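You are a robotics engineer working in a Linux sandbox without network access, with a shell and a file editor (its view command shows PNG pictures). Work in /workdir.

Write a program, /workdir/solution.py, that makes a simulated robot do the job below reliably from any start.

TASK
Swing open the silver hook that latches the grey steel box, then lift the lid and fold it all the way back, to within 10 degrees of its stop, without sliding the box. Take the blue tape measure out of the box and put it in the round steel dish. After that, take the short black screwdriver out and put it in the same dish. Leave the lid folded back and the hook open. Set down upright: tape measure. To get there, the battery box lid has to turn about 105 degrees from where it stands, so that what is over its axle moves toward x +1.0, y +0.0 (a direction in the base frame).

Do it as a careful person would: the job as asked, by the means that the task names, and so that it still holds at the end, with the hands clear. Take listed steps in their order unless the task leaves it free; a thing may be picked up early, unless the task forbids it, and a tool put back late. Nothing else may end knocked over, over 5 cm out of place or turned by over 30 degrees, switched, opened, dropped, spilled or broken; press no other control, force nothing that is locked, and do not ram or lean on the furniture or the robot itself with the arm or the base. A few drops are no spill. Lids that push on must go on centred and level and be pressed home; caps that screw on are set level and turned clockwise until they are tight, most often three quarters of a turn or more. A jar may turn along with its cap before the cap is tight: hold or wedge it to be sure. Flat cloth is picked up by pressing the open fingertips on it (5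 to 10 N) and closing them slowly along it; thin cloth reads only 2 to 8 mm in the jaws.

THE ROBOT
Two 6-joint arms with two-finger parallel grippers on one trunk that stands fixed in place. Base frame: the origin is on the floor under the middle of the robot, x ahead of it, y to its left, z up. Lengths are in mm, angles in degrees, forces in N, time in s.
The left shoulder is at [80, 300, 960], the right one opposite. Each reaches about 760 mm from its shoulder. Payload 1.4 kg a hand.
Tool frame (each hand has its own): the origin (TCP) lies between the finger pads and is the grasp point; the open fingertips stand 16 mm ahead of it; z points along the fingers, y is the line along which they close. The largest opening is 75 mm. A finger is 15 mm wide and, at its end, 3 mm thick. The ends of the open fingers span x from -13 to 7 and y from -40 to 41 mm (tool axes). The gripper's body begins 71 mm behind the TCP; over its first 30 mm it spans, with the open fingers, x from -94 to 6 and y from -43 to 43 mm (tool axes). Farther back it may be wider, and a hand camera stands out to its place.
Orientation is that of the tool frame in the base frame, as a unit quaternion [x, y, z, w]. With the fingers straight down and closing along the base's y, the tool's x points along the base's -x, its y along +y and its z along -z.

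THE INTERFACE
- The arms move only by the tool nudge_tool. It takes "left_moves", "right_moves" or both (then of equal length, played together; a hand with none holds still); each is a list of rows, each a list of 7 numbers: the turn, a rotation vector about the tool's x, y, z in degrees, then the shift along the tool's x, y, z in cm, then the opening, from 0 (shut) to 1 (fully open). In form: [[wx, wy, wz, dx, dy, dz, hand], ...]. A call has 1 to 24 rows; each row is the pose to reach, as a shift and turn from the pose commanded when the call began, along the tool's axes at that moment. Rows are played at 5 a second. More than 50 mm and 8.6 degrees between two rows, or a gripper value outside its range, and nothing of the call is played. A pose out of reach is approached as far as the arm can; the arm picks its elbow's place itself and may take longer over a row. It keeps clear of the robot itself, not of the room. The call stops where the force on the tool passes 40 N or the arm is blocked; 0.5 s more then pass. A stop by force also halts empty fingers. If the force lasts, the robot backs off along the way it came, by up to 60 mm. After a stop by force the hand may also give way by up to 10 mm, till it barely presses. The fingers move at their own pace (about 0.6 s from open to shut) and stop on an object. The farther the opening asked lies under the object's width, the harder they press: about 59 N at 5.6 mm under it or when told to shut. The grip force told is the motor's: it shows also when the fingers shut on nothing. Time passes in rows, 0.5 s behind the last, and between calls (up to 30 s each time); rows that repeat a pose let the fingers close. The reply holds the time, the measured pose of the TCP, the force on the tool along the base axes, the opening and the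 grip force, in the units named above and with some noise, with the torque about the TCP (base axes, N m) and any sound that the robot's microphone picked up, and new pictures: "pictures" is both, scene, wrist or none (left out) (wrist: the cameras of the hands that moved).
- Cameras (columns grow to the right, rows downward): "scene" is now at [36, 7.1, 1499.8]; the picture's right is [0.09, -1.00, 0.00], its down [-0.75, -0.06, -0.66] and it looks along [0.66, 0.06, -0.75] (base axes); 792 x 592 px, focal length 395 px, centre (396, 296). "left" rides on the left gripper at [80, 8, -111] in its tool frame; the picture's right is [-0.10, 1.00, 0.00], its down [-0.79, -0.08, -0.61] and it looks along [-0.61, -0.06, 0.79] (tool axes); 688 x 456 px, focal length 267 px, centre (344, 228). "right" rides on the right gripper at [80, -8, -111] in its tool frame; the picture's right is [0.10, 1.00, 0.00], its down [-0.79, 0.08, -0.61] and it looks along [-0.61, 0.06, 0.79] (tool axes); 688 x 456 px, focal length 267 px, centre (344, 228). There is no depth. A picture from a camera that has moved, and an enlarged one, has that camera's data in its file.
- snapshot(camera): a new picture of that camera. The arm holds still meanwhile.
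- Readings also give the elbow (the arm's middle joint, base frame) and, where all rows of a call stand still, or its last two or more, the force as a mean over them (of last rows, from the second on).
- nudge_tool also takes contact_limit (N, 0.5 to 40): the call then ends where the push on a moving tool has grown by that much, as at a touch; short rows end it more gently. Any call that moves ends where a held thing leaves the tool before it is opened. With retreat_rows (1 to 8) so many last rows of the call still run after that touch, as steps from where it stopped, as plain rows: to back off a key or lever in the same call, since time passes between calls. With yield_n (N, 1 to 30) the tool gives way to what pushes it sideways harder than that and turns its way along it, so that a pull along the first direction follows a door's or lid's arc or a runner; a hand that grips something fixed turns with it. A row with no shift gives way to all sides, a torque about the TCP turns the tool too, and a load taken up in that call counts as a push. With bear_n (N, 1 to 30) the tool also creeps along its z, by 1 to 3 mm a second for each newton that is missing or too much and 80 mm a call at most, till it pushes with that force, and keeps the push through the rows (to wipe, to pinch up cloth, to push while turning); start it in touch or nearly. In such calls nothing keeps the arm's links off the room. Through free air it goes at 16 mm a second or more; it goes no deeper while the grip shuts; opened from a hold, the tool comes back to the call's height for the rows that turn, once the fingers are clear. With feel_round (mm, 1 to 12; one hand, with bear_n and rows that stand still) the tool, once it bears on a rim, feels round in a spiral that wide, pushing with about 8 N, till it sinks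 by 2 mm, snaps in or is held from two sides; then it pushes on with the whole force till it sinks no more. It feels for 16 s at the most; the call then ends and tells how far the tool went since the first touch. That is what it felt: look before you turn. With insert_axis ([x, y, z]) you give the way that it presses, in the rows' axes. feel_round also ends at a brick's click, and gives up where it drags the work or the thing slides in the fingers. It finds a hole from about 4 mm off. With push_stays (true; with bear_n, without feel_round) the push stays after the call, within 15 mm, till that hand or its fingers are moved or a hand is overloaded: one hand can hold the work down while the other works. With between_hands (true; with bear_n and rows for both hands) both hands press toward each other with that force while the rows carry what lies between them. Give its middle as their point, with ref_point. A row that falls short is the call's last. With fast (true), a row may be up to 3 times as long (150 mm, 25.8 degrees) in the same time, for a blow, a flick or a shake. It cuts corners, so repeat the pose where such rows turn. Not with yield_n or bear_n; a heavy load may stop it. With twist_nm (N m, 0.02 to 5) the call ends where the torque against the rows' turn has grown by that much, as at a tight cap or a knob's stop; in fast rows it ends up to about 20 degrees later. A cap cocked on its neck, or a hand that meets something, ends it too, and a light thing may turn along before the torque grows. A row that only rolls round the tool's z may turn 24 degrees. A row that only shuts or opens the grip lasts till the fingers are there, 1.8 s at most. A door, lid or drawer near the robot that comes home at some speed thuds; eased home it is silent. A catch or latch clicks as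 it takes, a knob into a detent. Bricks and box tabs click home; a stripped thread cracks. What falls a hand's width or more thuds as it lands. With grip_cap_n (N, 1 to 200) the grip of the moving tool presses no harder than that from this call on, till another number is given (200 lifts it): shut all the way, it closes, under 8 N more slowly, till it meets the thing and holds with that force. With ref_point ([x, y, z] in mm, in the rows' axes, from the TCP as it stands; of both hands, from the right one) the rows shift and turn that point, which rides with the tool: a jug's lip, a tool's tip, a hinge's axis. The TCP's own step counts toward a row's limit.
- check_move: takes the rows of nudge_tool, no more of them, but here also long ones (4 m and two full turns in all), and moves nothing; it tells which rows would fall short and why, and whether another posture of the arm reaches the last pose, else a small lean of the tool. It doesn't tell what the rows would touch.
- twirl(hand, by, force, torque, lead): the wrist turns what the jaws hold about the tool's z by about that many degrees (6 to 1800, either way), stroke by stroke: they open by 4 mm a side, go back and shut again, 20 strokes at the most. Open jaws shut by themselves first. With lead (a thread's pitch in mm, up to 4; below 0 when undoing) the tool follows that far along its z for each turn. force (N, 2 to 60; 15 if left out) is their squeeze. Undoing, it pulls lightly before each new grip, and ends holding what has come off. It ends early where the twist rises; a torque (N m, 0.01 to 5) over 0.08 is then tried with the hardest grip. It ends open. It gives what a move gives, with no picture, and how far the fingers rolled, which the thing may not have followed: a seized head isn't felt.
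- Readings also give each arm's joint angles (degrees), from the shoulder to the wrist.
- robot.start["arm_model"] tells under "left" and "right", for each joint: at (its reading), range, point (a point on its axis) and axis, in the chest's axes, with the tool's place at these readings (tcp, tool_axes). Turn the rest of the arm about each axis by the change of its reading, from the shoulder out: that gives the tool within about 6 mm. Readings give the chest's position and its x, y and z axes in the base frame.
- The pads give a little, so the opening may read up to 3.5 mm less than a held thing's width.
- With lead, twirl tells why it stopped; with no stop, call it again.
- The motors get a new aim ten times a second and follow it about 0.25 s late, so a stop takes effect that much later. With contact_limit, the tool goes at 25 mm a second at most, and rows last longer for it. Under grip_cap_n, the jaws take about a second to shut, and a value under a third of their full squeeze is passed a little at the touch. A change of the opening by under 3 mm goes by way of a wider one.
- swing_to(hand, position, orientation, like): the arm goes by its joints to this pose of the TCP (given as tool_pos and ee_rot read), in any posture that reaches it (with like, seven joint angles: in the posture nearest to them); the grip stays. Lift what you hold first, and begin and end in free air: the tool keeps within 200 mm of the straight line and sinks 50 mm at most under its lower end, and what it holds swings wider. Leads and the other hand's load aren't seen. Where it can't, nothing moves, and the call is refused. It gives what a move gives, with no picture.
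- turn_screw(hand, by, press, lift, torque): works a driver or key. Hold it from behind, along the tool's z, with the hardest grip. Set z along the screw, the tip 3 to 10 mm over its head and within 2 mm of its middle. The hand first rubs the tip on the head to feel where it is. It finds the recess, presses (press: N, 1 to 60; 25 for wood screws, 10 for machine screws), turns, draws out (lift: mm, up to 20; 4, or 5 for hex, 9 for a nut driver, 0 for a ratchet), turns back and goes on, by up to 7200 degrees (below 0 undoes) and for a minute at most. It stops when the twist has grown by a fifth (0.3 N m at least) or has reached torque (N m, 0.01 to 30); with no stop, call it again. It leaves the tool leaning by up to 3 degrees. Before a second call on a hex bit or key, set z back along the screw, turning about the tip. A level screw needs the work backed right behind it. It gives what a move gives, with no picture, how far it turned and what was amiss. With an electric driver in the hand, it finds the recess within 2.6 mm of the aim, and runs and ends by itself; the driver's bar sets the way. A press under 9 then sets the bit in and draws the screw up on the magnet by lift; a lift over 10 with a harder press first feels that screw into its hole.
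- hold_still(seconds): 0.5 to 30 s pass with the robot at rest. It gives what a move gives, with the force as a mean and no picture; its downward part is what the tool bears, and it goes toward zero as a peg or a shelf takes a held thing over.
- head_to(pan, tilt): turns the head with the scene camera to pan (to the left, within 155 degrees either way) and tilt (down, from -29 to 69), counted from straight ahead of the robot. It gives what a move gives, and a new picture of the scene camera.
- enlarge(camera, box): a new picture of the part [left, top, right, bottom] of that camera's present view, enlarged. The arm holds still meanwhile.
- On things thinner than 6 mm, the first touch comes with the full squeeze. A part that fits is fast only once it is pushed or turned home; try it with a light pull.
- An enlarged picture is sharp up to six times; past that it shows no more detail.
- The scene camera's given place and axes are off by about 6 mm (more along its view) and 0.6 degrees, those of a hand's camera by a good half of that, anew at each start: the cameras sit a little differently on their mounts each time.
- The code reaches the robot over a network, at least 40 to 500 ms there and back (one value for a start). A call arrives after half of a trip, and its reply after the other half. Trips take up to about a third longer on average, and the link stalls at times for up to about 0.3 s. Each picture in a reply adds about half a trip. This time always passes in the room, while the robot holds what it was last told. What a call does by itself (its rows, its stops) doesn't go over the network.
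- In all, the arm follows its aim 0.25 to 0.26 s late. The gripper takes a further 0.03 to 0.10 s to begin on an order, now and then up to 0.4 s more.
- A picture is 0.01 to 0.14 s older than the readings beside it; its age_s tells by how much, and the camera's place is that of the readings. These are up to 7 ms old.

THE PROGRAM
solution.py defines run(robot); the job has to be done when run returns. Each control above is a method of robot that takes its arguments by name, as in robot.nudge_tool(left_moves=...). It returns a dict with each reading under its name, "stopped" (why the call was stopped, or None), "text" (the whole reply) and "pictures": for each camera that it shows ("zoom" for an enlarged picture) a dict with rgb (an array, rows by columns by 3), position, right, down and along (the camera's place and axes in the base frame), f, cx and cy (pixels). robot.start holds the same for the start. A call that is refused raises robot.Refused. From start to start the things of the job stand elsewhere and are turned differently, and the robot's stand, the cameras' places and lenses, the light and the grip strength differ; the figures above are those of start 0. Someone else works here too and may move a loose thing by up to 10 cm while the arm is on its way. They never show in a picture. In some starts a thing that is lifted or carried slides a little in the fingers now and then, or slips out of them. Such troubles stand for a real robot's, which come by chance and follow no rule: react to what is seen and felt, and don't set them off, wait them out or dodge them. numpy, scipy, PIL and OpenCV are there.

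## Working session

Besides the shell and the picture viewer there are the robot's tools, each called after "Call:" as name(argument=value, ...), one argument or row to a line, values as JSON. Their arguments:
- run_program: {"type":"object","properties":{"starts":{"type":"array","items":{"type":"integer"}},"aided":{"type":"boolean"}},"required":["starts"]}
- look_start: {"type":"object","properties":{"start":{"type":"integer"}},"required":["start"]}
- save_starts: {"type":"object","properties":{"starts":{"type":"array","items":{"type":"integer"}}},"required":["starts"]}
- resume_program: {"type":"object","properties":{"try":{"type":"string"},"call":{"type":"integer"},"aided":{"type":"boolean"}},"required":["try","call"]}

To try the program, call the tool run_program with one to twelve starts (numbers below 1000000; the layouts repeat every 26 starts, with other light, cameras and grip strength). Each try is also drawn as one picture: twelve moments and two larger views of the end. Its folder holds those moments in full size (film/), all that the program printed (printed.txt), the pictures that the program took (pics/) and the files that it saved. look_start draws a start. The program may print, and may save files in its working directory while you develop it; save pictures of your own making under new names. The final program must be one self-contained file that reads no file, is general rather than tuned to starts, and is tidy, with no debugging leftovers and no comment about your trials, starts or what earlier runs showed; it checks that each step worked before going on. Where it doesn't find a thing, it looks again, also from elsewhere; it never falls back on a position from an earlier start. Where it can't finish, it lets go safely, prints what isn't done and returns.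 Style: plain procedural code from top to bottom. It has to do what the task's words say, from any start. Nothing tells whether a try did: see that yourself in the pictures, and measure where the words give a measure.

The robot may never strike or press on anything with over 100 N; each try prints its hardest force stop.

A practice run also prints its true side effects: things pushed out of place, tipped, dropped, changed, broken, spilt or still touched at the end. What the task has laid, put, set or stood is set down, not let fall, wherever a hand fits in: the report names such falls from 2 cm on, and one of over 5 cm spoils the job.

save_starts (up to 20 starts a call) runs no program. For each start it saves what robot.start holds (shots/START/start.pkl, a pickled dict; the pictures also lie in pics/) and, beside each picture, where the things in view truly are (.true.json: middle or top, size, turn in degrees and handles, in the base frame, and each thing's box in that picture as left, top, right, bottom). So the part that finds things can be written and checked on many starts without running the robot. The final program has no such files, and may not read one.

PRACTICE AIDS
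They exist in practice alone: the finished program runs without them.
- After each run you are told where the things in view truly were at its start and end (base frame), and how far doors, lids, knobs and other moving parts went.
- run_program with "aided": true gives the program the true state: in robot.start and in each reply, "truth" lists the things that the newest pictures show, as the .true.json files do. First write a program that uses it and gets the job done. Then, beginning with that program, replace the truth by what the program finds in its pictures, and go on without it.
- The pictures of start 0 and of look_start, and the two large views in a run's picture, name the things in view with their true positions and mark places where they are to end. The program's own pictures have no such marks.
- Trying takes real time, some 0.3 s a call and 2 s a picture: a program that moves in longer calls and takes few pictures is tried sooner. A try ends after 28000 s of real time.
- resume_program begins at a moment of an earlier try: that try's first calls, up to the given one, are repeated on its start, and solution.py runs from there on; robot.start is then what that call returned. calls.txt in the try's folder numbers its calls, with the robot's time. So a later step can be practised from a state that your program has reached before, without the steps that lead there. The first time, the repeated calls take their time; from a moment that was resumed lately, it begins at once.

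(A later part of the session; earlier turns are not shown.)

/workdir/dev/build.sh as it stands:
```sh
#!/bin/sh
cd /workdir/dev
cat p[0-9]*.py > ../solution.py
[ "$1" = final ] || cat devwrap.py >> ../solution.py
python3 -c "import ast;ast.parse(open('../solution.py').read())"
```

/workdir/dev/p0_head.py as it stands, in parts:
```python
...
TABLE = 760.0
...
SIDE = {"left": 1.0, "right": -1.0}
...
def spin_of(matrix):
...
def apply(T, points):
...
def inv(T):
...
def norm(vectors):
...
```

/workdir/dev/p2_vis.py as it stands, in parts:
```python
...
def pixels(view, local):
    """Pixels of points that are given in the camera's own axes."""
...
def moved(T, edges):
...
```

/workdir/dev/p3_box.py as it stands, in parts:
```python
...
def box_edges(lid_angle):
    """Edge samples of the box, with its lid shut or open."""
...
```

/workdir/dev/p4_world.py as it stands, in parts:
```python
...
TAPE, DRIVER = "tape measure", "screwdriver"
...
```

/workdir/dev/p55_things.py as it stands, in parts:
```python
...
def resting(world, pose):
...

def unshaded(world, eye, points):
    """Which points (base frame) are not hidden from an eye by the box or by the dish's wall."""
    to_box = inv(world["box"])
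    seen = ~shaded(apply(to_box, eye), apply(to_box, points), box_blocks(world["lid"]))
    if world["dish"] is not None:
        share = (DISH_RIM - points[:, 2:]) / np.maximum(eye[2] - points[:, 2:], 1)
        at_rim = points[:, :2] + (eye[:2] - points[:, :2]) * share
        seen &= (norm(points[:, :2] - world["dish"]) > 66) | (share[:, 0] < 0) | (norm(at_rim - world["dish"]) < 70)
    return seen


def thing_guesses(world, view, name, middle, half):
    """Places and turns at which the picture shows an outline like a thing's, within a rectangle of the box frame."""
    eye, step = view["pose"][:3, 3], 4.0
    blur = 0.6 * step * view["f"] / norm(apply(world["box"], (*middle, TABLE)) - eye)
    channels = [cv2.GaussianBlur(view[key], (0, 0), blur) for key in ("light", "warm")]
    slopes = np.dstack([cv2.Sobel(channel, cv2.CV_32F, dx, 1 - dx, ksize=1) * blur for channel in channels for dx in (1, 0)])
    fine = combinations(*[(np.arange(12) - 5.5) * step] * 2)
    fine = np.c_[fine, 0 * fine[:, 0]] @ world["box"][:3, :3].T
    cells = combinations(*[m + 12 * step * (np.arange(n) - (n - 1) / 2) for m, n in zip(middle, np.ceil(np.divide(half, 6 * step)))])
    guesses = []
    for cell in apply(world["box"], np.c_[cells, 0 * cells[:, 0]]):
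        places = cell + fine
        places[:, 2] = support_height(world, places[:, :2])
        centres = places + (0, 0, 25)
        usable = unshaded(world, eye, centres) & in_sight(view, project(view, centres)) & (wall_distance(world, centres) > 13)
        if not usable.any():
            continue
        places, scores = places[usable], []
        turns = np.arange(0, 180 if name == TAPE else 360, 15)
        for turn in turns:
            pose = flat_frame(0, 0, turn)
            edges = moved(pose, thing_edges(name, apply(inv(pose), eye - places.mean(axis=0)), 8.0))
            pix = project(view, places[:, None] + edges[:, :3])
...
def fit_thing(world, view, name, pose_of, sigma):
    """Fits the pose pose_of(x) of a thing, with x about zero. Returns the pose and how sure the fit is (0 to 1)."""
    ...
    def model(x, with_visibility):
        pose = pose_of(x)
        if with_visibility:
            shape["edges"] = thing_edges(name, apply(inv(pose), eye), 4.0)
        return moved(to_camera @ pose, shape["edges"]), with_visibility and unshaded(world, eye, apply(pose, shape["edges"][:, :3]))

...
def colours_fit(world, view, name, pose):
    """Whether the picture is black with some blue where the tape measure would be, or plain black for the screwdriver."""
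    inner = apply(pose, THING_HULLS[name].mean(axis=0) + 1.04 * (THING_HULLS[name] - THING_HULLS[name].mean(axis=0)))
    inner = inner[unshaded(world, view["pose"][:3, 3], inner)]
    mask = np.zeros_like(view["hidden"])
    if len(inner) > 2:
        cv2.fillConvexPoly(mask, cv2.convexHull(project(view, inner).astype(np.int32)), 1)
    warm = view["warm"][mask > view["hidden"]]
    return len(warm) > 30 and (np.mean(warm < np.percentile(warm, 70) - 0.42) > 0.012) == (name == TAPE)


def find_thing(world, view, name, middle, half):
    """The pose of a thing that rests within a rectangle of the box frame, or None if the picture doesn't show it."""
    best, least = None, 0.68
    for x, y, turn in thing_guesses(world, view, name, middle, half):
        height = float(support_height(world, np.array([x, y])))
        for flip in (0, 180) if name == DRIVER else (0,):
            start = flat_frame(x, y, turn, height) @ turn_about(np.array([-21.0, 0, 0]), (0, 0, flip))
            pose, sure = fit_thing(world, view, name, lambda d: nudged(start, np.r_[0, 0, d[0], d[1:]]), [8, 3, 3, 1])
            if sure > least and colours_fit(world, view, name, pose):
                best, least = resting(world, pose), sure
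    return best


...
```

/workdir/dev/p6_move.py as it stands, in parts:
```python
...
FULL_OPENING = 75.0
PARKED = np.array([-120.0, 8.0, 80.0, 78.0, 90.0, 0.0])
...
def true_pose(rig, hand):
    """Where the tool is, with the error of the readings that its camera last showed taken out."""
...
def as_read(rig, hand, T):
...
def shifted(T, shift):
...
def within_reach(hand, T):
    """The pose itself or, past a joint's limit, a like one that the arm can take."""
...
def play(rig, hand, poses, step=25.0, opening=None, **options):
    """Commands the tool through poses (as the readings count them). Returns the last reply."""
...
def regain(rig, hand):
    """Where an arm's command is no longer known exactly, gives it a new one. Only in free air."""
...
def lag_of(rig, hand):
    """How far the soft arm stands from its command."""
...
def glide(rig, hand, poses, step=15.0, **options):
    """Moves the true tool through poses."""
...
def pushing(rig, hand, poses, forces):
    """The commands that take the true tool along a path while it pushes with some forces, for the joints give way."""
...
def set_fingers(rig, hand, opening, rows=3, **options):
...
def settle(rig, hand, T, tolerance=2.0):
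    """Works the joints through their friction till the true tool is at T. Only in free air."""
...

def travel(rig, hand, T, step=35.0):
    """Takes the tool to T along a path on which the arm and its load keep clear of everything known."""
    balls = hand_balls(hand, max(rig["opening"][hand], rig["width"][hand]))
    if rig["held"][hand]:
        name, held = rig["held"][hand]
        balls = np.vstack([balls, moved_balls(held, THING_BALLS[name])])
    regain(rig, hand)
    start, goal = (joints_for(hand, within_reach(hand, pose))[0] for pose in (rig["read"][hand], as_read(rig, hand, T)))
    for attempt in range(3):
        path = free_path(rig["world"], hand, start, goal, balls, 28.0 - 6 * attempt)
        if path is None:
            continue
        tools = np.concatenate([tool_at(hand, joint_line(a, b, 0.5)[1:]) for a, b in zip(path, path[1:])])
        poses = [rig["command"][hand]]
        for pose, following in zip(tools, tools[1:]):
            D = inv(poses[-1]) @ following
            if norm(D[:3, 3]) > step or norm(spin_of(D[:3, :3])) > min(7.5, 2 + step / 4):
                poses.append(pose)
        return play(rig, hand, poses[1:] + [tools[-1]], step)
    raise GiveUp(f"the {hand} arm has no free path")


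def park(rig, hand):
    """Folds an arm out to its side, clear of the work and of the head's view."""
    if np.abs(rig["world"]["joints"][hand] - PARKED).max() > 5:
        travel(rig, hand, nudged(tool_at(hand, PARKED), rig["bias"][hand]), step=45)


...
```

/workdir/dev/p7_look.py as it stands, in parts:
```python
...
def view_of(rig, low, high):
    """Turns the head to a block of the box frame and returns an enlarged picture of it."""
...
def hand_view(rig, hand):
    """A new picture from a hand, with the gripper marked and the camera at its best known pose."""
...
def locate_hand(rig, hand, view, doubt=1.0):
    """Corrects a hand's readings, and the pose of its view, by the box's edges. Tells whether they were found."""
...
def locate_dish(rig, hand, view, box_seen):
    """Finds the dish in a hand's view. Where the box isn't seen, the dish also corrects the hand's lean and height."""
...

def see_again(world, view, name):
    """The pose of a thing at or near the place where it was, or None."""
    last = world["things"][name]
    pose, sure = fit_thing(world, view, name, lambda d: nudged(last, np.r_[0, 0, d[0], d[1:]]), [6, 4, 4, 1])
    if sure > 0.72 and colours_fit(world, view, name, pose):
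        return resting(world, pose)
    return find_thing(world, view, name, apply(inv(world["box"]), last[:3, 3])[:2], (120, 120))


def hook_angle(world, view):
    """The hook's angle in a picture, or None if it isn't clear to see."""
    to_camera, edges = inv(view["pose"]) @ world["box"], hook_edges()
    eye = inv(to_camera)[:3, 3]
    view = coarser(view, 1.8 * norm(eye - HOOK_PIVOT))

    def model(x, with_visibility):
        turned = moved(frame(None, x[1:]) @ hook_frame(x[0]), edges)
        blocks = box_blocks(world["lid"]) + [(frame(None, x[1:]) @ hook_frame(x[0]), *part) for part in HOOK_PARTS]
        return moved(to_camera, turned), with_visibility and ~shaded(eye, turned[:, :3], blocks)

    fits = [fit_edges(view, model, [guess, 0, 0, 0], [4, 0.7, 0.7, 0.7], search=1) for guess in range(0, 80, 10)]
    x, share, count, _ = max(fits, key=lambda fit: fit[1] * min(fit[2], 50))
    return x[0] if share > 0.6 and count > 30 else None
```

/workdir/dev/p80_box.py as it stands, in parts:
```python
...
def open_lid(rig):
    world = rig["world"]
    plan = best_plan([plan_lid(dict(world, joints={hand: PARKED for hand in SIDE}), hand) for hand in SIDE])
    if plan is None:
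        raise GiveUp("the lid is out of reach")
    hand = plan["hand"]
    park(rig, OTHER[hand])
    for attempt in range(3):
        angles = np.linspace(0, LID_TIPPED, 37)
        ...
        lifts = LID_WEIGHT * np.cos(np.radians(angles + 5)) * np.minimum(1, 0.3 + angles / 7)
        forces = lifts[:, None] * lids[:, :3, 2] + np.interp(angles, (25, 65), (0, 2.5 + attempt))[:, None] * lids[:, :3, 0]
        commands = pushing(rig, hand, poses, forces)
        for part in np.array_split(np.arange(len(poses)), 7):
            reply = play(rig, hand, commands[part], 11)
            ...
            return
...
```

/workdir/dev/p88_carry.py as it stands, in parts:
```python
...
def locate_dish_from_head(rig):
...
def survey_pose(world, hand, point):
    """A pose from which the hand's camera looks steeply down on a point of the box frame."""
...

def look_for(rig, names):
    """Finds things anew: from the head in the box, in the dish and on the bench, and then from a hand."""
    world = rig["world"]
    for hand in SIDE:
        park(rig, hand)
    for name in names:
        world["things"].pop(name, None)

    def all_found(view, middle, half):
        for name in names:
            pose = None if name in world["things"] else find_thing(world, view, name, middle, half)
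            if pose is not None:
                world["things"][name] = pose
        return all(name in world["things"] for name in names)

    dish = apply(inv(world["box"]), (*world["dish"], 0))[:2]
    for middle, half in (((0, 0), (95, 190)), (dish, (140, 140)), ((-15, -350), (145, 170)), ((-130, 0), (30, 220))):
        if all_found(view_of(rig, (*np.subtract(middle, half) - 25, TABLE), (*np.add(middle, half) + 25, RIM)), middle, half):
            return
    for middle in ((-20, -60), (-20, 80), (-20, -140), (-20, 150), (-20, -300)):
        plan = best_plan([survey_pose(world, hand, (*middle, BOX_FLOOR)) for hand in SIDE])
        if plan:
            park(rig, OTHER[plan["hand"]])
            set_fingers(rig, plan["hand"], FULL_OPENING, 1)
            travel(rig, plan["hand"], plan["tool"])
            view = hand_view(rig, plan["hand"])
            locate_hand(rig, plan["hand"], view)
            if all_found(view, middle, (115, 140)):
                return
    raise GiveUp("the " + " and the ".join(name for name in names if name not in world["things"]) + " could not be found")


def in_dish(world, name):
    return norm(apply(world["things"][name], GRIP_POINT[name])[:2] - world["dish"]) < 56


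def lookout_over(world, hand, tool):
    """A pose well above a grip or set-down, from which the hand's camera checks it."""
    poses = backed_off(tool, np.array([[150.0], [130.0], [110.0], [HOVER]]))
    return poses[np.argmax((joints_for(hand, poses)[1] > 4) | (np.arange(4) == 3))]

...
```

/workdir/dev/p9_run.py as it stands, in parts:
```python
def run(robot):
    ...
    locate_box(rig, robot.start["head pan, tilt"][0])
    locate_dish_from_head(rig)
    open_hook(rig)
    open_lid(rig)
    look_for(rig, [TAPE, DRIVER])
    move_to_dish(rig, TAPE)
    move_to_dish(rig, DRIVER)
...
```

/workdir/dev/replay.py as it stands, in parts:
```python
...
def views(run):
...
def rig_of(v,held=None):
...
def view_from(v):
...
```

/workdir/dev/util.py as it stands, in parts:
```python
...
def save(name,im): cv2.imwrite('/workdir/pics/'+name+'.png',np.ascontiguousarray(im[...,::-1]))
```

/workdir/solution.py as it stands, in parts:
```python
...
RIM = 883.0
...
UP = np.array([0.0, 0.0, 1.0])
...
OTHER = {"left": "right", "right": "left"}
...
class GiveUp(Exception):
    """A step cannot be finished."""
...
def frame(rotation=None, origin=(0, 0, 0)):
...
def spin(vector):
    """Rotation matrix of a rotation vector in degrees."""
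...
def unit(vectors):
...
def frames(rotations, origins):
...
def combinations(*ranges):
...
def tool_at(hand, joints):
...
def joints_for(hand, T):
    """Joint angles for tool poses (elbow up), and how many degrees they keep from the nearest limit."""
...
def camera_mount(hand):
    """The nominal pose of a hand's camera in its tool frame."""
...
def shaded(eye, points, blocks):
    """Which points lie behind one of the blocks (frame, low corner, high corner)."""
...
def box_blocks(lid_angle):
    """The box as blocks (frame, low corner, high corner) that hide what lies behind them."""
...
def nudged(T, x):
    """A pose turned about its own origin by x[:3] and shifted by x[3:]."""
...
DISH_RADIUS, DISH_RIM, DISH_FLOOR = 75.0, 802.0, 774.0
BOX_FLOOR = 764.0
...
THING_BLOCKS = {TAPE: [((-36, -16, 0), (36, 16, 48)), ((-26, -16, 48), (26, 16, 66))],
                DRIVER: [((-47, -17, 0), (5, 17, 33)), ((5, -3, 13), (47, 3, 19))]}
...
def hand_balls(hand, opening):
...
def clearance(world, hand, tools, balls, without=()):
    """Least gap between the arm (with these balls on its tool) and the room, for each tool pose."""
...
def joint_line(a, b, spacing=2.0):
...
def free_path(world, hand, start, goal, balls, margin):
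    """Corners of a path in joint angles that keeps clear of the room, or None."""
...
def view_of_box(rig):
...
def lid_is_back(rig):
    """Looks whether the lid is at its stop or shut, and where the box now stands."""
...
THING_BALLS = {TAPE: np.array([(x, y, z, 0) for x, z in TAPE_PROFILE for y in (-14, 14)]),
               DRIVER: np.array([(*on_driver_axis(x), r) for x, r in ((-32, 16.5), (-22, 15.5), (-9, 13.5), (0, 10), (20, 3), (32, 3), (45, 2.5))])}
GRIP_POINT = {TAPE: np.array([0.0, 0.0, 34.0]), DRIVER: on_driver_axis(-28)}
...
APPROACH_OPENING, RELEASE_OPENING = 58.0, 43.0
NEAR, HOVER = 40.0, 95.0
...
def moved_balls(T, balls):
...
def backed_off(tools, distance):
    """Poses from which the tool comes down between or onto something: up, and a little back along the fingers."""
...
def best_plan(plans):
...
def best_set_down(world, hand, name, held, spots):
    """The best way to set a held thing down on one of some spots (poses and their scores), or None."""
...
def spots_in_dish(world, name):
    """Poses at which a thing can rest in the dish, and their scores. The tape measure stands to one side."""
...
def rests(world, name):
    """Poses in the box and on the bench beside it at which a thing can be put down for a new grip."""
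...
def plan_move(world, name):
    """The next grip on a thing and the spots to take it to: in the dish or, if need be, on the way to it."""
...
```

```bash
cd /workdir/dev; python - <<'EOF'
def sub(fn, a, b, n=1):
    s=open(fn).read(); assert s.count(a)>=1,(fn,a); open(fn,"w").write(s.replace(a,b) if n==0 else s.replace(a,b,n))
sub("p80_box.py",'''        forces = lifts[:, None] * lids[:, :3, 2] + np.interp(angles, (25, 65), (0, 2.5 + attempt))[:, None] * lids[:, :3, 0]
        commands = pushing(rig, hand, poses, forces)
''','''        inward = (2.2 + attempt) * np.interp(angles, (25, 60, 75, 88), (0, 1, 1, 0))
        commands = pushing(rig, hand, poses, lifts[:, None] * lids[:, :3, 2] + inward[:, None] * lids[:, :3, 0])
''')
sub("p55_things.py",'''def thing_guesses(''','''def without_box_edges(world, view):
    """The view with the box's own edges marked, so that they are not taken for a thing's."""
    edges = moved(world["box"], box_edges(world["lid"]))
    edges = moved(inv(view["pose"]), edges[unshaded(world, view["pose"][:3, 3], edges[:, :3])])
    edges = edges[edges[:, 2] > 40]
    ends = pixels(view, edges[:, None, :3] + edges[:, None, 3:6] * np.array([[-5], [5]]))
    hidden = view["hidden"].copy()
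    cv2.polylines(hidden, list(np.rint(ends).astype(np.int32)), False, 1, int(np.ceil(3 * view["f"] / np.median(edges[:, 2]))) + 1)
    return dict(view, hidden=hidden)


def thing_guesses(''')
sub("p55_things.py",'''    best, least = None, 0.68
    for x, y, turn''','''    view, best, least = without_box_edges(world, view), None, 0.68
    for x, y, turn''')
EOF
cat > t_find.py <<'EOF'
from replay import *
import sys,time
for run in sys.argv[1:]:
    V=views(run)
    for v in V:
        w=v["world"]
        if w["lid"]!=105 or v["cam"]=="scene": continue
        view=view_from(v)
        if v["cam"] in SIDE:
            rig=rig_of(v);ok=locate_hand(rig,v["cam"],view)
        out=[]
        for name in (TAPE,DRIVER):
            P=find_thing(w,view,name,(0,0),(95,190))
            out.append(None if P is None else np.r_[(inv(w["box"])@P)[:2,3],spin_of((inv(w["box"])@P)[:3,:3])[2]].round().tolist())
        print(run,v["n"],v["cam"],out)
EOF
timeout 550 python t_find.py 008_start3 008_start6 | cut -c1-120
```

```text
008_start3 54 zoom [None, None]
008_start3 77 zoom [None, None]
008_start3 104 zoom [[-10.0, -50.0, 92.0], [-11.0, 59.0, -92.0]]
008_start3 106 zoom [[-10.0, -50.0, 93.0], [-11.0, 59.0, -92.0]]
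008_start3 110 right [[-10.0, -49.0, 92.0], [-10.0, 60.0, -91.0]]
008_start3 113 right [[-8.0, -48.0, 91.0], None]
008_start3 125 right [None, None]
008_start3 127 right [None, None]
008_start3 140 right [None, None]
008_start3 143 right [None, None]
008_start3 147 zoom [None, [-11.0, 59.0, -92.0]]
008_start3 151 right [None, None]
008_start6 69 zoom [[-4.0, -47.0, 87.0], [-0.0, 63.0, -92.0]]
008_start6 71 zoom [[-11.0, -50.0, 89.0], [-11.0, 59.0, -90.0]]
008_start6 75 right [[-10.0, -48.0, 92.0], None]
008_start6 78 right [None, None]
008_start6 81 right [[-11.0, -48.0, 89.0], None]
008_start6 84 right [[-10.0, -48.0, 90.0], None]
008_start6 87 right [[-9.0, -54.0, 89.0], None]
008_start6 91 zoom [[-10.0, -51.0, 90.0], [-11.0, 59.0, -90.0]]
008_start6 95 right [[-10.0, -48.0, 89.0], None]
008_start6 98 right [[-9.0, -51.0, 90.0], None]
008_start6 105 right [None, None]
008_start6 107 right [None, None]
008_start6 119 right [None, None]
008_start6 122 right [None, [-10.0, 61.0, -91.0]]
008_start6 129 right [None, [-9.0, 61.0, -91.0]]
008_start6 142 zoom [None, [-11.0, 59.0, -90.0]]
numpy/_core/fromnumeric.py:3860: RuntimeWarning: Mean of empty slice.
  return _methods._mean(a, axis=axis, dtype=dtype,
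numpy/_core/_methods.py:144: RuntimeWarning: invalid value encountered in scalar divide
  ret = ret.dtype.type(ret / rcount)
Traceback (most recent call last):
  File "/workdir/dev/t_find.py", line 13, in <module>
    P=find_thing(w,view,name,(0,0),(95,190))
  File "/workdir/dev/p55_things.py", line 139, in find_thing
    view, best, least = without_box_edges(world, view), None, 0.68
                        ~~~~~~~~~~~~~~~~~^^^^^^^^^^^^^
  File "/workdir/dev/p55_things.py", line 74, in without_box_edges
    cv2.polylines(hidden, list(np.rint(ends).astype(np.int32)), False, 1, int(np.ceil(3 * view["f"] / np.median(edges[:, 2]))) + 1)
                                                                          ~~~^^^^^^^^^^^^^^^^^^^^^^^^^^^^^^^^^^^^^^^^^^^^^^^^^
ValueError: cannot convert float NaN to integer
```

```bash
cd /workdir/dev; python - <<'EOF'
def sub(fn, a, b, n=1):
    s=open(fn).read(); assert s.count(a)>=1,(fn,a); open(fn,"w").write(s.replace(a,b) if n==0 else s.replace(a,b,n))
sub("p55_things.py",'''    edges = moved(world["box"], box_edges(world["lid"]))
    edges = moved(inv(view["pose"]), edges[unshaded(world, view["pose"][:3, 3], edges[:, :3])])
''','''    eye, edges = view["pose"][:3, 3], moved(world["box"], box_edges(world["lid"]))
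    edges = moved(inv(view["pose"]), edges[unshaded(world, eye, edges[:, :3])])
''')
sub("p55_things.py",'''int(np.ceil(3 * view["f"] / np.median(edges[:, 2]))) + 1)''','''2 + int(3 * view["f"] / norm(eye - apply(world["box"], (0, 0, TABLE)))))''')
EOF
python - <<'EOF'
from replay import *
ims=[]
for run,ns in (("008_start6",(78,105,107,119)),("008_start3",(113,151))):
  for v in views(run):
    if v["n"] in ns and v["cam"] in SIDE:
        view=view_from(v);rig=rig_of(v);locate_hand(rig,v["cam"],view)
        m=without_box_edges(v["world"],view)
        im=view["rgb"].copy();im[m["hidden"]>0]=im[m["hidden"]>0]*0.6+(100,0,0)
        im=np.clip(im,0,255).astype(np.uint8);cv2.putText(im,str(v["n"]),(10,30),0,1,(255,255,0),2);ims.append(cv2.resize(im,None,fx=.7,fy=.7))
from PIL import Image
Image.fromarray(np.vstack([np.hstack(ims[:3]),np.hstack(ims[3:])])).save("../pics/mask.png")
EOF
```

```text
(no output)
```

View /workdir/pics/mask.png

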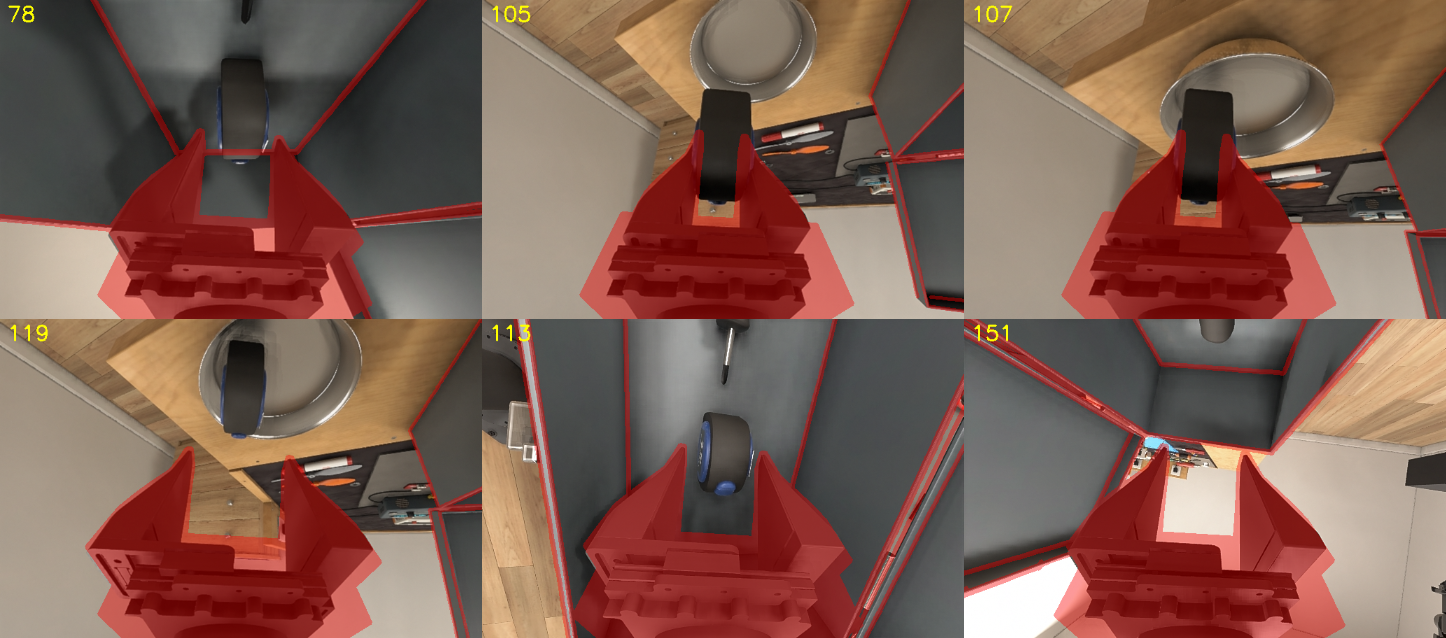

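```bash
cd /workdir/dev; python - <<'EOF'
def sub(fn, a, b, n=1):
    s=open(fn).read(); assert s.count(a)>=1,(fn,a); open(fn,"w").write(s.replace(a,b) if n==0 else s.replace(a,b,n))
def cut(fn,a,b,new):
    s=open(fn).read(); i=s.index(a); j=s.index(b,i) if b else len(s); open(fn,"w").write(s[:i]+new+s[j:])
cut("p6_move.py","def travel(","def park(",'''def tool_balls(rig, hand):
    """Balls that cover a hand and its load, in the tool frame."""
    balls = hand_balls(hand, max(rig["opening"][hand], rig["width"][hand]))
    if rig["held"][hand]:
        name, held = rig["held"][hand]
        balls = np.vstack([balls, moved_balls(held, THING_BALLS[name])])
    return balls


def is_holding(rig, hand):
    return rig["opening"][hand] == 0 and rig["width"][hand] > 22


def travel(rig, hand, T, step=35.0):
    """Takes the tool to T along a path on which the arm and its load keep clear of everything known."""
    for margin in (28.0, 22.0, 16.0):
        regain(rig, hand)
        start, goal = (joints_for(hand, within_reach(hand, pose))[0] for pose in (rig["read"][hand], as_read(rig, hand, T)))
        path = free_path(rig["world"], hand, start, goal, tool_balls(rig, hand), margin)
        if path is None:
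            continue
        tools = np.concatenate([tool_at(hand, joint_line(a, b, 0.5)[1:]) for a, b in zip(path, path[1:])])
        poses = [rig["command"][hand]]
        for pose, following in zip(tools, tools[1:]):
            D = inv(poses[-1]) @ following
            if norm(D[:3, 3]) > step or norm(spin_of(D[:3, :3])) > min(7.5, 2 + step / 4):
                poses.append(pose)
        stopped = play(rig, hand, poses[1:] + [tools[-1]], step)["stopped"]
        if not stopped or rig["held"][hand] and not is_holding(rig, hand):
            return
    raise GiveUp(f"the {hand} arm has no free path")


''')
cut("p55_things.py","def unshaded(","    if world[\"dish\"] is not None:\n        share",'''def unshaded(world, eye, points, without=None):
    """Which points (base frame) are not hidden from an eye by the box, the dish's wall or a thing other than without."""
    blocks = [(world["box"] @ T, low, high) for T, low, high in box_blocks(world["lid"])]
    blocks += [(T, *block) for name, T in world["things"].items() if name != without for block in THING_BLOCKS[name]]
    seen = ~shaded(eye, points, blocks)
''')
sub("p55_things.py","usable = unshaded(world, eye, centres)","usable = unshaded(world, eye, centres, name)")
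sub("p55_things.py",'''apply(pose, shape["edges"][:, :3]))''','''apply(pose, shape["edges"][:, :3]), name)''')
sub("p55_things.py",'''view["pose"][:3, 3], inner)]''','''view["pose"][:3, 3], inner, name)]''')
cut("p7_look.py","def see_again(","def hook_angle(",'''def see_again(world, view, name):
    """The pose of a thing at the place where it was, or None."""
    last = world["things"][name]
    fits = [fit_thing(world, view, name, lambda d: nudged(last, np.r_[0, 0, d[0], d[1:]]), [6 * k, 4 * k, 4 * k, 1]) for k in (0.5, 1)]
    pose, sure = max(fits, key=lambda fit: fit[1])
    return resting(world, pose) if sure > 0.72 else None


''')
cut("p88_carry.py","def look_for(",None,'''def look_for(rig, names):
    """Finds things anew, in the box, in the dish and on the bench: first from the head, and then from a hand."""
    world = rig["world"]
    for name in names:
        world["things"].pop(name, None)

    def all_found(view, middle, half):
        for name in names:
            pose = None if name in world["things"] else find_thing(world, view, name, middle, half)
            if pose is not None:
                world["things"][name] = pose
        return all(name in world["things"] for name in names)

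    for hand in SIDE:
        park(rig, hand)
    locate_dish_from_head(rig)
    dish = apply(inv(world["box"]), (*world["dish"], 0))[:2]
    for middle, half in (((0, 0), (95, 190)), (dish, (70, 70)), ((-15, -350), (145, 170)), ((-130, 0), (30, 220))):
        if all_found(view_of(rig, (*np.subtract(middle, half) - 25, TABLE), (*np.add(middle, half) + 25, RIM)), middle, half):
            return
    for middle in ((-20, -60), (-20, 80), dish, (-20, -140), (-20, 150), (-20, -260)):
        plan = best_plan([survey_pose(world, hand, (*middle, BOX_FLOOR)) for hand in SIDE])
        if plan:
            park(rig, OTHER[plan["hand"]])
            set_fingers(rig, plan["hand"], FULL_OPENING, 1)
            travel(rig, plan["hand"], plan["tool"])
            view = hand_view(rig, plan["hand"])
            locate_dish(rig, plan["hand"], view, locate_hand(rig, plan["hand"], view))
            if all_found(view, middle, (115, 140)):
                return
    raise GiveUp("the " + " and the ".join(name for name in names if name not in world["things"]) + " could not be found")


def in_dish(world, name):
    return name in world["things"] and norm(apply(world["things"][name], GRIP_POINT[name])[:2] - world["dish"]) < 56


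def lookout_over(rig, hand, tool):
    """A pose well above a grip or set-down, from which the hand's camera has it well in its picture."""
    options = combinations((HOVER, 110, 130, 150), range(-36, 37, 9))
    poses = backed_off(tool, options[:, :1]) @ frames(spin(options[:, 1:] * (0, 1, 0)), np.zeros(3))
    cameras = poses @ camera_mount(hand)
    aside = np.degrees(np.arccos((unit(tool[:3, 3] - cameras[:, :3, 3]) * cameras[:, :3, 2]).sum(axis=1)))
    scores = 0.1 * options[:, 0] - 0.2 * np.abs(options[:, 1]) - np.maximum(aside - 21, 0)
    scores -= 2 * np.maximum(25 - clearance(rig["world"], hand, poses, tool_balls(rig, hand)), 0)
    return poses[np.argmax(scores - 20 * np.maximum(5 - joints_for(hand, poses)[1], 0))]


def pick_up(rig, name, plan, must_see):
    """Tells whether the thing is in the hand. Where it lies otherwise than planned, that is noted."""
    world, hand = rig["world"], plan["hand"]
    planned, tool = world["things"][name], plan["tool"]
    park(rig, OTHER[hand])
    set_fingers(rig, hand, APPROACH_OPENING, 1)
    travel(rig, hand, lookout_over(rig, hand, tool))
    for last_look in (False, True):
        view = hand_view(rig, hand)
        locate_hand(rig, hand, view, 0.5 if last_look else 1.0)
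        pose = see_again(world, view, name)
        if pose is None and must_see:
            if last_look:
                glide(rig, hand, [backed_off(tool, HOVER)])
            del world["things"][name]
            return False
        pose = world["things"][name] = world["things"][name] if pose is None else pose
        change = inv(planned) @ pose
        if norm(change[:2, 3]) > 9 or norm(spin_of(change[:3, :3])) > 12:
            return False
        tool = shifted(plan["tool"], apply(pose, GRIP_POINT[name]) - apply(planned, GRIP_POINT[name]))
        if not last_look:
            travel(rig, hand, backed_off(tool, NEAR), 20)
        settle(rig, hand, backed_off(tool, NEAR), 4.0)
    glide(rig, hand, [backed_off(tool, 9)], 10)
    if norm(true_pose(rig, hand)[:3, 3] - backed_off(tool, 9)[:3, 3]) < 14:
        settle(rig, hand, tool)
        set_fingers(rig, hand, 0, 2)
    del world["things"][name]
    rig["held"][hand] = name, plan["held"]
    for height, step in ((20, 6), (HOVER, 15)):
        if is_holding(rig, hand):
            glide(rig, hand, [backed_off(tool, height)], step)
    if not is_holding(rig, hand):
        let_go(rig, hand, APPROACH_OPENING)
    return is_holding(rig, hand)


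def let_go(rig, hand, opening):
    """Opens the fingers and draws the hand straight away."""
    rig["held"][hand] = None
    set_fingers(rig, hand, opening, 3)
    pose = true_pose(rig, hand)
    glide(rig, hand, [backed_off(pose, NEAR)], 7)
    glide(rig, hand, [backed_off(pose, HOVER)], 20)


def lower_to_rest(rig, hand, tool):
    """Lowers the load in small steps until it is borne. Returns how far above the planned height that was."""
    glide(rig, hand, [backed_off(tool, 24)], 8)
    lags = [lag_of(rig, hand)[2]]
    for _ in range(14):
        miss = tool[:3, 3] - true_pose(rig, hand)[:3, 3]
        if not is_holding(rig, hand) or len(lags) > 1 and lags[-1] > max(np.median(lags) + 6, lags[-2] + 2):
            break
        play(rig, hand, [shifted(rig["command"][hand], (*np.clip(0.5 * miss[:2], -3, 3), -5))])
        lags.append(lag_of(rig, hand)[2])
    play(rig, hand, [shifted(rig["command"][hand], 4 * UP)])
    return -miss[2]


def check_dish(rig, hand, doubt):
    """Looks at the dish from a hand. Tells whether it is seen; the tape measure in it is noted anew too."""
    world, before = rig["world"], rig["world"]["dish"]
    tape_inside = in_dish(world, TAPE)
    view = hand_view(rig, hand)
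    seen = locate_dish(rig, hand, view, locate_hand(rig, hand, view, doubt))
    if tape_inside:
        world["things"][TAPE] = shifted(world["things"][TAPE], (*(world["dish"] - before), 0))
        pose = see_again(world, view, TAPE)
        if pose is not None:
            world["things"][TAPE] = pose
    return seen


def set_down(rig, name, hand, spots):
    """Takes a held thing to one of some spots (None: in the dish), and notes where the hand then sees it."""
    world = rig["world"]
    for attempt in range(6):
        way = best_set_down(world, hand, name, rig["held"][hand][1], spots or spots_in_dish(world, name))
        if way is None:
            poses = rests(world, name)
            spots = poses, np.zeros(len(poses))
            continue
        anchor, shift = world["dish"], np.zeros(3)
        for doubt in (1.0, 0.5):
            tool = shifted(way["tool"], shift)
            travel(rig, hand, *((lookout_over(rig, hand, tool), 25) if doubt == 1 else (backed_off(tool, NEAR), 15)))
            if not is_holding(rig, hand):
                return let_go(rig, hand, APPROACH_OPENING)
            if not check_dish(rig, hand, doubt) and doubt == 1 and not spots:
                locate_dish_from_head(rig)
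            shift = np.r_[world["dish"] - anchor, 0] * (not spots)
            if norm(shift) > 12:
                break
        else:
            if lower_to_rest(rig, hand, shifted(way["tool"], shift)) < 16 + 4 * attempt:
                let_go(rig, hand, RELEASE_OPENING)
                set_fingers(rig, hand, FULL_OPENING, 2)
                world["things"][name] = shifted(way["spot"], shift)
                pose = see_again(world, hand_view(rig, hand), name)
                if pose is None:
                    del world["things"][name]
                else:
                    world["things"][name] = pose
                return None
        glide(rig, hand, [backed_off(true_pose(rig, hand), NEAR)])
    raise GiveUp(f"the {name} cannot be set down")


def move_to_dish(rig, name):
    world, last = rig["world"], None
    for attempt in range(10):
        must_see = True
        if name not in world["things"]:
            look_for(rig, [name])
            must_see = last is None or norm(world["things"][name][:3, 3] - last[:3, 3]) > 6
        if in_dish(world, name):
            return
        last = world["things"][name]
        plan = plan_move(dict(world, joints={hand: PARKED for hand in SIDE}), name)
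        if plan is None and not must_see:
            break
        if plan is None:
            del world["things"][name]
        elif pick_up(rig, name, plan, must_see):
            set_down(rig, name, plan["hand"], plan["rests"])
    raise GiveUp(f"the {name} cannot be taken to the dish")


def look_over_dish(rig):
    """With the arms clear, makes sure of where the things are."""
    world = rig["world"]
    for hand in SIDE:
        park(rig, hand)
    middle = apply(inv(world["box"]), (*world["dish"], DISH_RIM))
    view = view_of(rig, middle - (100, 100, 40), middle + (100, 100, 40))
    missing = [name for name in (TAPE, DRIVER) if see_again(world, view, name) is None]
    if missing:
        look_for(rig, missing)
''')
cut("p9_run.py","    look_for(rig, [TAPE, DRIVER])\n    print",None,'''    look_over_dish(rig)
    for hand in SIDE:
        park(rig, hand)
    print("in dish", [in_dish(world, name) for name in (TAPE, DRIVER)], lid_is_back(rig), hook_angle(world, view_of_box(rig)))
''')
sub("p9_run.py",'''    locate_dish_from_head(rig)
''','''    locate_dish_from_head(rig)
''')
EOF
./build.sh; python -c "import ast;ast.parse(open('/workdir/solution.py').read())"; python -m pyflakes /workdir/solution.py 2>&1 | head
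```

```text
python3.13: No module named pyflakes
```

Call:
run_program(
  starts=[29,32,39,46],
  aided=true,
)

```text
start 29: the program crashed; ended at 330 s after 119 calls; force stops 0; side effects: none; picture: runs/012_start29/film.png
truly, at the start (base frame, mm): battery box hook middle [501.0, -7.0, 880.0], turned to 0.0 degrees (shut 0.0, open 70.0); battery box lid middle [608.0, 1.0, 904.0], turned to -0.0 degrees (shut 0.0, open 105.0); steel parts dish middle [591.0, -447.0, 781.0], turned -160.0 degrees; sanding block middle [580.0, 350.0, 775.0], turned -90.0 degrees; steel battery box middle [610.0, 0.0, 821.0], turned -90.0 degrees; marker pen middle [768.0, -340.0, 769.0], turned -87.0 degrees; 4 mm hex key middle [780.0, 185.0, 762.0], turned -70.0 degrees; grey propeller middle [822.0, -350.0, 765.0], turned -84.0 degrees
truly, at the end (base frame, mm): battery box hook middle [501.0, -26.0, 857.0], turned to 70.0 degrees (shut 0.0, open 70.0); battery box lid middle [758.0, 1.0, 980.0], turned to 105.0 degrees (shut 0.0, open 105.0); stubby screwdriver middle [600.0, 60.0, 780.0], turned -90.0 degrees; steel parts dish middle [591.0, -447.0, 781.0], turned -160.0 degrees; steel battery box middle [610.0, 0.0, 821.0], turned -90.0 degrees; cell key middle [819.0, -62.0, 783.0], slid to -0.0 (shut 0.0, open 2.0); cell checker middle [832.0, -60.0, 773.0], turned -82.0 degrees; small battery middle [835.0, 70.0, 778.0], turned 178.0 degrees; marker pen middle [768.0, -340.0, 769.0], turned -87.0 degrees; grey propeller middle [822.0, -350.0, 765.0], turned -84.0 degrees
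truly, parts that move: battery box hook turns from 0 (shut) to 70 (open) degrees: 0 at the start, 0 to 70 on the way, 70 at the end; battery box lid turns from 0 (shut) to 105 (open) degrees: -0 at the start, -0 to 105 on the way, 105 at the end; motor bell turns from 0 (shut) to 360 (open) degrees: 0 at the start, 0 to 0 on the way, 0 at the end; cell key slides from 0 (shut) to 2 (open) mm: -0 at the start, -0 to -0 on the way, -0 at the end
Traceback (most recent call last):
  File "solution.py", line 1920, in run
    _run(_Spy(robot))
    ~~~~^^^^^^^^^^^^^
  File "solution.py", line 1782, in run
    move_to_dish(rig, DRIVER)
    ~~~~~~~~~~~~^^^^^^^^^^^^^
  File "solution.py", line 1750, in move_to_dish
    raise GiveUp(f"the {name} cannot be taken to the dish")
<run_path>.GiveUp: the screwdriver cannot be taken to the dish

start 32: the program ran to its end; ended at 273 s after 149 calls; force stops 0; side effects: none; picture: runs/012_start32/film.png
truly, at the start (base frame, mm): battery box hook middle [360.0, -75.0, 880.0], turned to 0.0 degrees (shut 0.0, open 70.0); battery box lid middle [429.0, 7.0, 904.0], turned to -0.0 degrees (shut 0.0, open 105.0); dish top [629.0, -306.0, 774.0], turned -107.0 degrees; steel parts dish middle [629.0, -306.0, 781.0], turned -107.0 degrees; 4 mm hex key middle [421.0, 258.0, 762.0], turned -25.0 degrees; small screw middle [477.0, 278.0, 762.0], turned -25.0 degrees; small screw middle [500.0, 307.0, 762.0], turned 30.0 degrees; small screw middle [510.0, 280.0, 762.0], turned 85.0 degrees; logger's USB plug middle [499.0, 359.0, 764.0], turned 141.0 degrees; small battery middle [541.0, 216.0, 778.0], turned -137.0 degrees; balance wire middle [584.0, 282.0, 776.0]; balance wire middle [584.0, 281.0, 775.0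]; big battery middle [325.0, 495.0, 781.0], turned -167.0 degrees; small battery's balance plug middle [602.0, 311.0, 769.0], turned -35.0 degrees; battery lead middle [621.0, 269.0, 774.0]; balance wire middle [414.0, 531.0, 780.0]
truly, at the end (base frame, mm): battery box hook middle [373.0, -88.0, 857.0], turned to 70.0 degrees (shut 0.0, open 70.0); battery box lid middle [535.0, 113.0, 980.0], turned to 105.0 degrees (shut 0.0, open 105.0); tape measure middle [639.0, -338.0, 807.0], turned 15.0 degrees; dish top [629.0, -306.0, 774.0], turned -106.0 degrees; stubby screwdriver middle [619.0, -301.0, 790.0], turned -136.0 degrees; steel parts dish middle [629.0, -306.0, 781.0], turned -106.0 degrees; spinner nut middle [206.0, 575.0, 874.0], turned -89.0 degrees; black propeller middle [217.0, 575.0, 874.0], turned -89.0 degrees; motor bell middle [241.0, 576.0, 874.0], turned to 0.0 degrees (shut 0.0, open 360.0); module plug middle [257.0, 637.0, 773.0], turned 151.0 degrees
truly, parts that move: battery box hook turns from 0 (shut) to 70 (open) degrees: 0 at the start, 0 to 70 on the way, 70 at the end; battery box lid turns from 0 (shut) to 105 (open) degrees: -0 at the start, -0 to 105 on the way, 105 at the end; motor bell turns from 0 (shut) to 360 (open) degrees: 0 at the start, 0 to 0 on the way, 0 at the end; cell key slides from 0 (shut) to 2 (open) mm: -0 at the start, -0 to -0 on the way, -0 at the end
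in dish [np.True_, np.True_] True 64.96487430994605

start 39: the program crashed; ended at 310 s after 133 calls; force stops 0; side effects: none; picture: runs/012_start39/film.png
truly, at the start (base frame, mm): battery box hook middle [401.0, -7.0, 880.0], turned to 0.0 degrees (shut 0.0, open 70.0); battery box lid middle [508.0, 1.0, 904.0], turned to -0.0 degrees (shut 0.0, open 105.0); dish top [443.0, -365.0, 774.0], turned 55.0 degrees; steel parts dish middle [443.0, -365.0, 781.0], turned 55.0 degrees; sanding block middle [480.0, 350.0, 775.0], turned -90.0 degrees; marker pen middle [668.0, -340.0, 769.0], turned -87.0 degrees; steel battery box middle [510.0, 0.0, 821.0], turned -90.0 degrees; 4 mm hex key middle [680.0, 185.0, 762.0], turned -70.0 degrees; grey propeller middle [722.0, -350.0, 765.0], turned -84.0 degrees; orange propeller middle [782.0, -345.0, 765.0], turned -94.0 degrees; big battery middle [780.0, 420.0, 781.0], turned 148.0 degrees; small battery middle [735.0, 70.0, 778.0], turned 178.0 degrees; cell checker middle [732.0, -60.0, 773.0], turned -82.0 degrees; spinner nut middle [752.0, 561.0, 874.0], turned -134.0 degrees; black propeller middle [761.0, 553.0, 874.0], turned -134.0 degrees; logger's USB plug middle [807.0, 201.0, 764.0], turned 96.0 degrees
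truly, at the end (base frame, mm): battery box hook middle [401.0, -26.0, 857.0], turned to 70.0 degrees (shut 0.0, open 70.0); battery box lid middle [658.0, 1.0, 980.0], turned to 105.0 degrees (shut 0.0, open 105.0); tape measure middle [467.0, -386.0, 807.0], turned -134.0 degrees; dish top [443.0, -365.0, 774.0], turned 55.0 degrees; stubby screwdriver middle [452.0, 13.0, 780.0], turned -79.0 degrees; steel parts dish middle [443.0, -365.0, 781.0], turned 55.0 degrees; steel battery box middle [510.0, 0.0, 821.0], turned -90.0 degrees; sanding block middle [480.0, 350.0, 775.0], turned -90.0 degrees; marker pen middle [668.0, -340.0, 769.0], turned -87.0 degrees
truly, parts that move: battery box hook turns from 0 (shut) to 70 (open) degrees: 0 at the start, 0 to 70 on the way, 70 at the end; battery box lid turns from 0 (shut) to 105 (open) degrees: -0 at the start, -0 to 105 on the way, 105 at the end; cell key slides from 0 (shut) to 2 (open) mm: -0 at the start, -0 to -0 on the way, -0 at the end; motor bell turns from 0 (shut) to 360 (open) degrees: 0 at the start, 0 to 0 on the way, 0 at the end
Traceback (most recent call last):
  File "solution.py", line 1920, in run
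    _run(_Spy(robot))
    ~~~~^^^^^^^^^^^^^
  File "solution.py", line 1782, in run
    move_to_dish(rig, DRIVER)
    ~~~~~~~~~~~~^^^^^^^^^^^^^
  File "solution.py", line 1750, in move_to_dish
    raise GiveUp(f"the {name} cannot be taken to the dish")
<run_path>.GiveUp: the screwdriver cannot be taken to the dish

start 46: the program crashed; ended at 42 s after 15 calls; force stops 0; side effects: none; picture: runs/012_start46/film.png
truly, at the start (base frame, mm): battery box hook middle [299.0, -693.0, 880.0], turned to 0.0 degrees (shut 0.0, open 70.0); battery box lid middle [192.0, -701.0, 904.0], turned to -0.0 degrees (shut 0.0, open 105.0); dish top [258.0, -299.0, 774.0], turned -68.0 degrees; steel parts dish middle [258.0, -299.0, 781.0], turned -68.0 degrees; steel battery box middle [190.0, -700.0, 821.0], turned 90.0 degrees; cell checker middle [-32.0, -640.0, 773.0], turned 98.0 degrees; small battery middle [-35.0, -770.0, 778.0], turned -2.0 degrees; battery lead middle [-128.0, -744.0, 774.0]; battery lead middle [-129.0, -751.0, 774.0]; 4 mm hex key middle [20.0, -885.0, 762.0], turned 110.0 degrees; charger's balance board middle [-164.0, -585.0, 772.0], turned 80.0 degrees; fireproof charging slab top [-170.0, -645.0, 766.0], turned 90.0 degrees; small battery's balance plug middle [-146.0, -794.0, 769.0], turned 100.0 degrees; small battery's power plug middle [-184.0, -738.0, 770.0], turned -100.0 degrees; marker pen middle [32.0, -360.0, 769.0], turned 93.0 degrees; washer middle [-128.0, -448.0, 761.0], turned 90.0 degrees
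truly, at the end (base frame, mm): battery box hook middle [299.0, -693.0, 880.0], turned to 0.0 degrees (shut 0.0, open 70.0); battery box lid middle [192.0, -701.0, 904.0], turned to -0.0 degrees (shut 0.0, open 105.0); dish top [258.0, -299.0, 774.0], turned -68.0 degrees; steel parts dish middle [258.0, -299.0, 781.0], turned -68.0 degrees; charger's balance board middle [-164.0, -585.0, 772.0], turned 80.0 degrees; cell key middle [-19.0, -638.0, 783.0], slid to -0.0 (shut 0.0, open 2.0); current dial middle [-272.0, -588.0, 818.0], turned to 0.0 degrees (shut 0.0, open 120.0); cell checker middle [-32.0, -640.0, 773.0], turned 98.0 degrees; start key middle [-272.0, -548.0, 812.0], slid to -0.0 (shut 0.0, open 2.0); mode dial middle [-272.0, -642.0, 818.0], turned to 0.0 degrees (shut 0.0, open 90.0); fireproof charging slab top [-170.0, -645.0, 766.0], turned 90.0 degrees; balance board lead middle [-221.0, -525.0, 770.0]; washer middle [-128.0, -448.0, 761.0], turned 90.0 degrees; battery lead middle [-128.0, -744.0, 774.0]; battery lead middle [-129.0, -751.0, 774.0]; battery charger middle [-293.0, -600.0, 788.0], turned 90.0 degrees
truly, parts that move: battery box hook turns from 0 (shut) to 70 (open) degrees: 0 at the start, 0 to 0 on the way, 0 at the end; battery box lid turns from 0 (shut) to 105 (open) degrees: -0 at the start, -0 to -0 on the way, -0 at the end; current dial turns from 0 (shut) to 120 (open) degrees: 0 at the start, 0 to 0 on the way, 0 at the end; start key slides from 0 (shut) to 2 (open) mm: -0 at the start, -0 to -0 on the way, -0 at the end; mode dial turns from 0 (shut) to 90 (open) degrees: 0 at the start, 0 to 0 on the way, 0 at the end; cell key slides from 0 (shut) to 2 (open) mm: -0 at the start, -0 to -0 on the way, -0 at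 the end
Traceback (most recent call last):
  File "solution.py", line 1920, in run
    _run(_Spy(robot))
    ~~~~^^^^^^^^^^^^^
  File "solution.py", line 1777, in run
    locate_dish_from_head(rig)
    ~~~~~~~~~~~~~~~~~~~~~^^^^^
  File "solution.py", line 1554, in locate_dish_from_head
    raise GiveUp("the dish was not found")
<run_path>.GiveUp: the dish was not found
```

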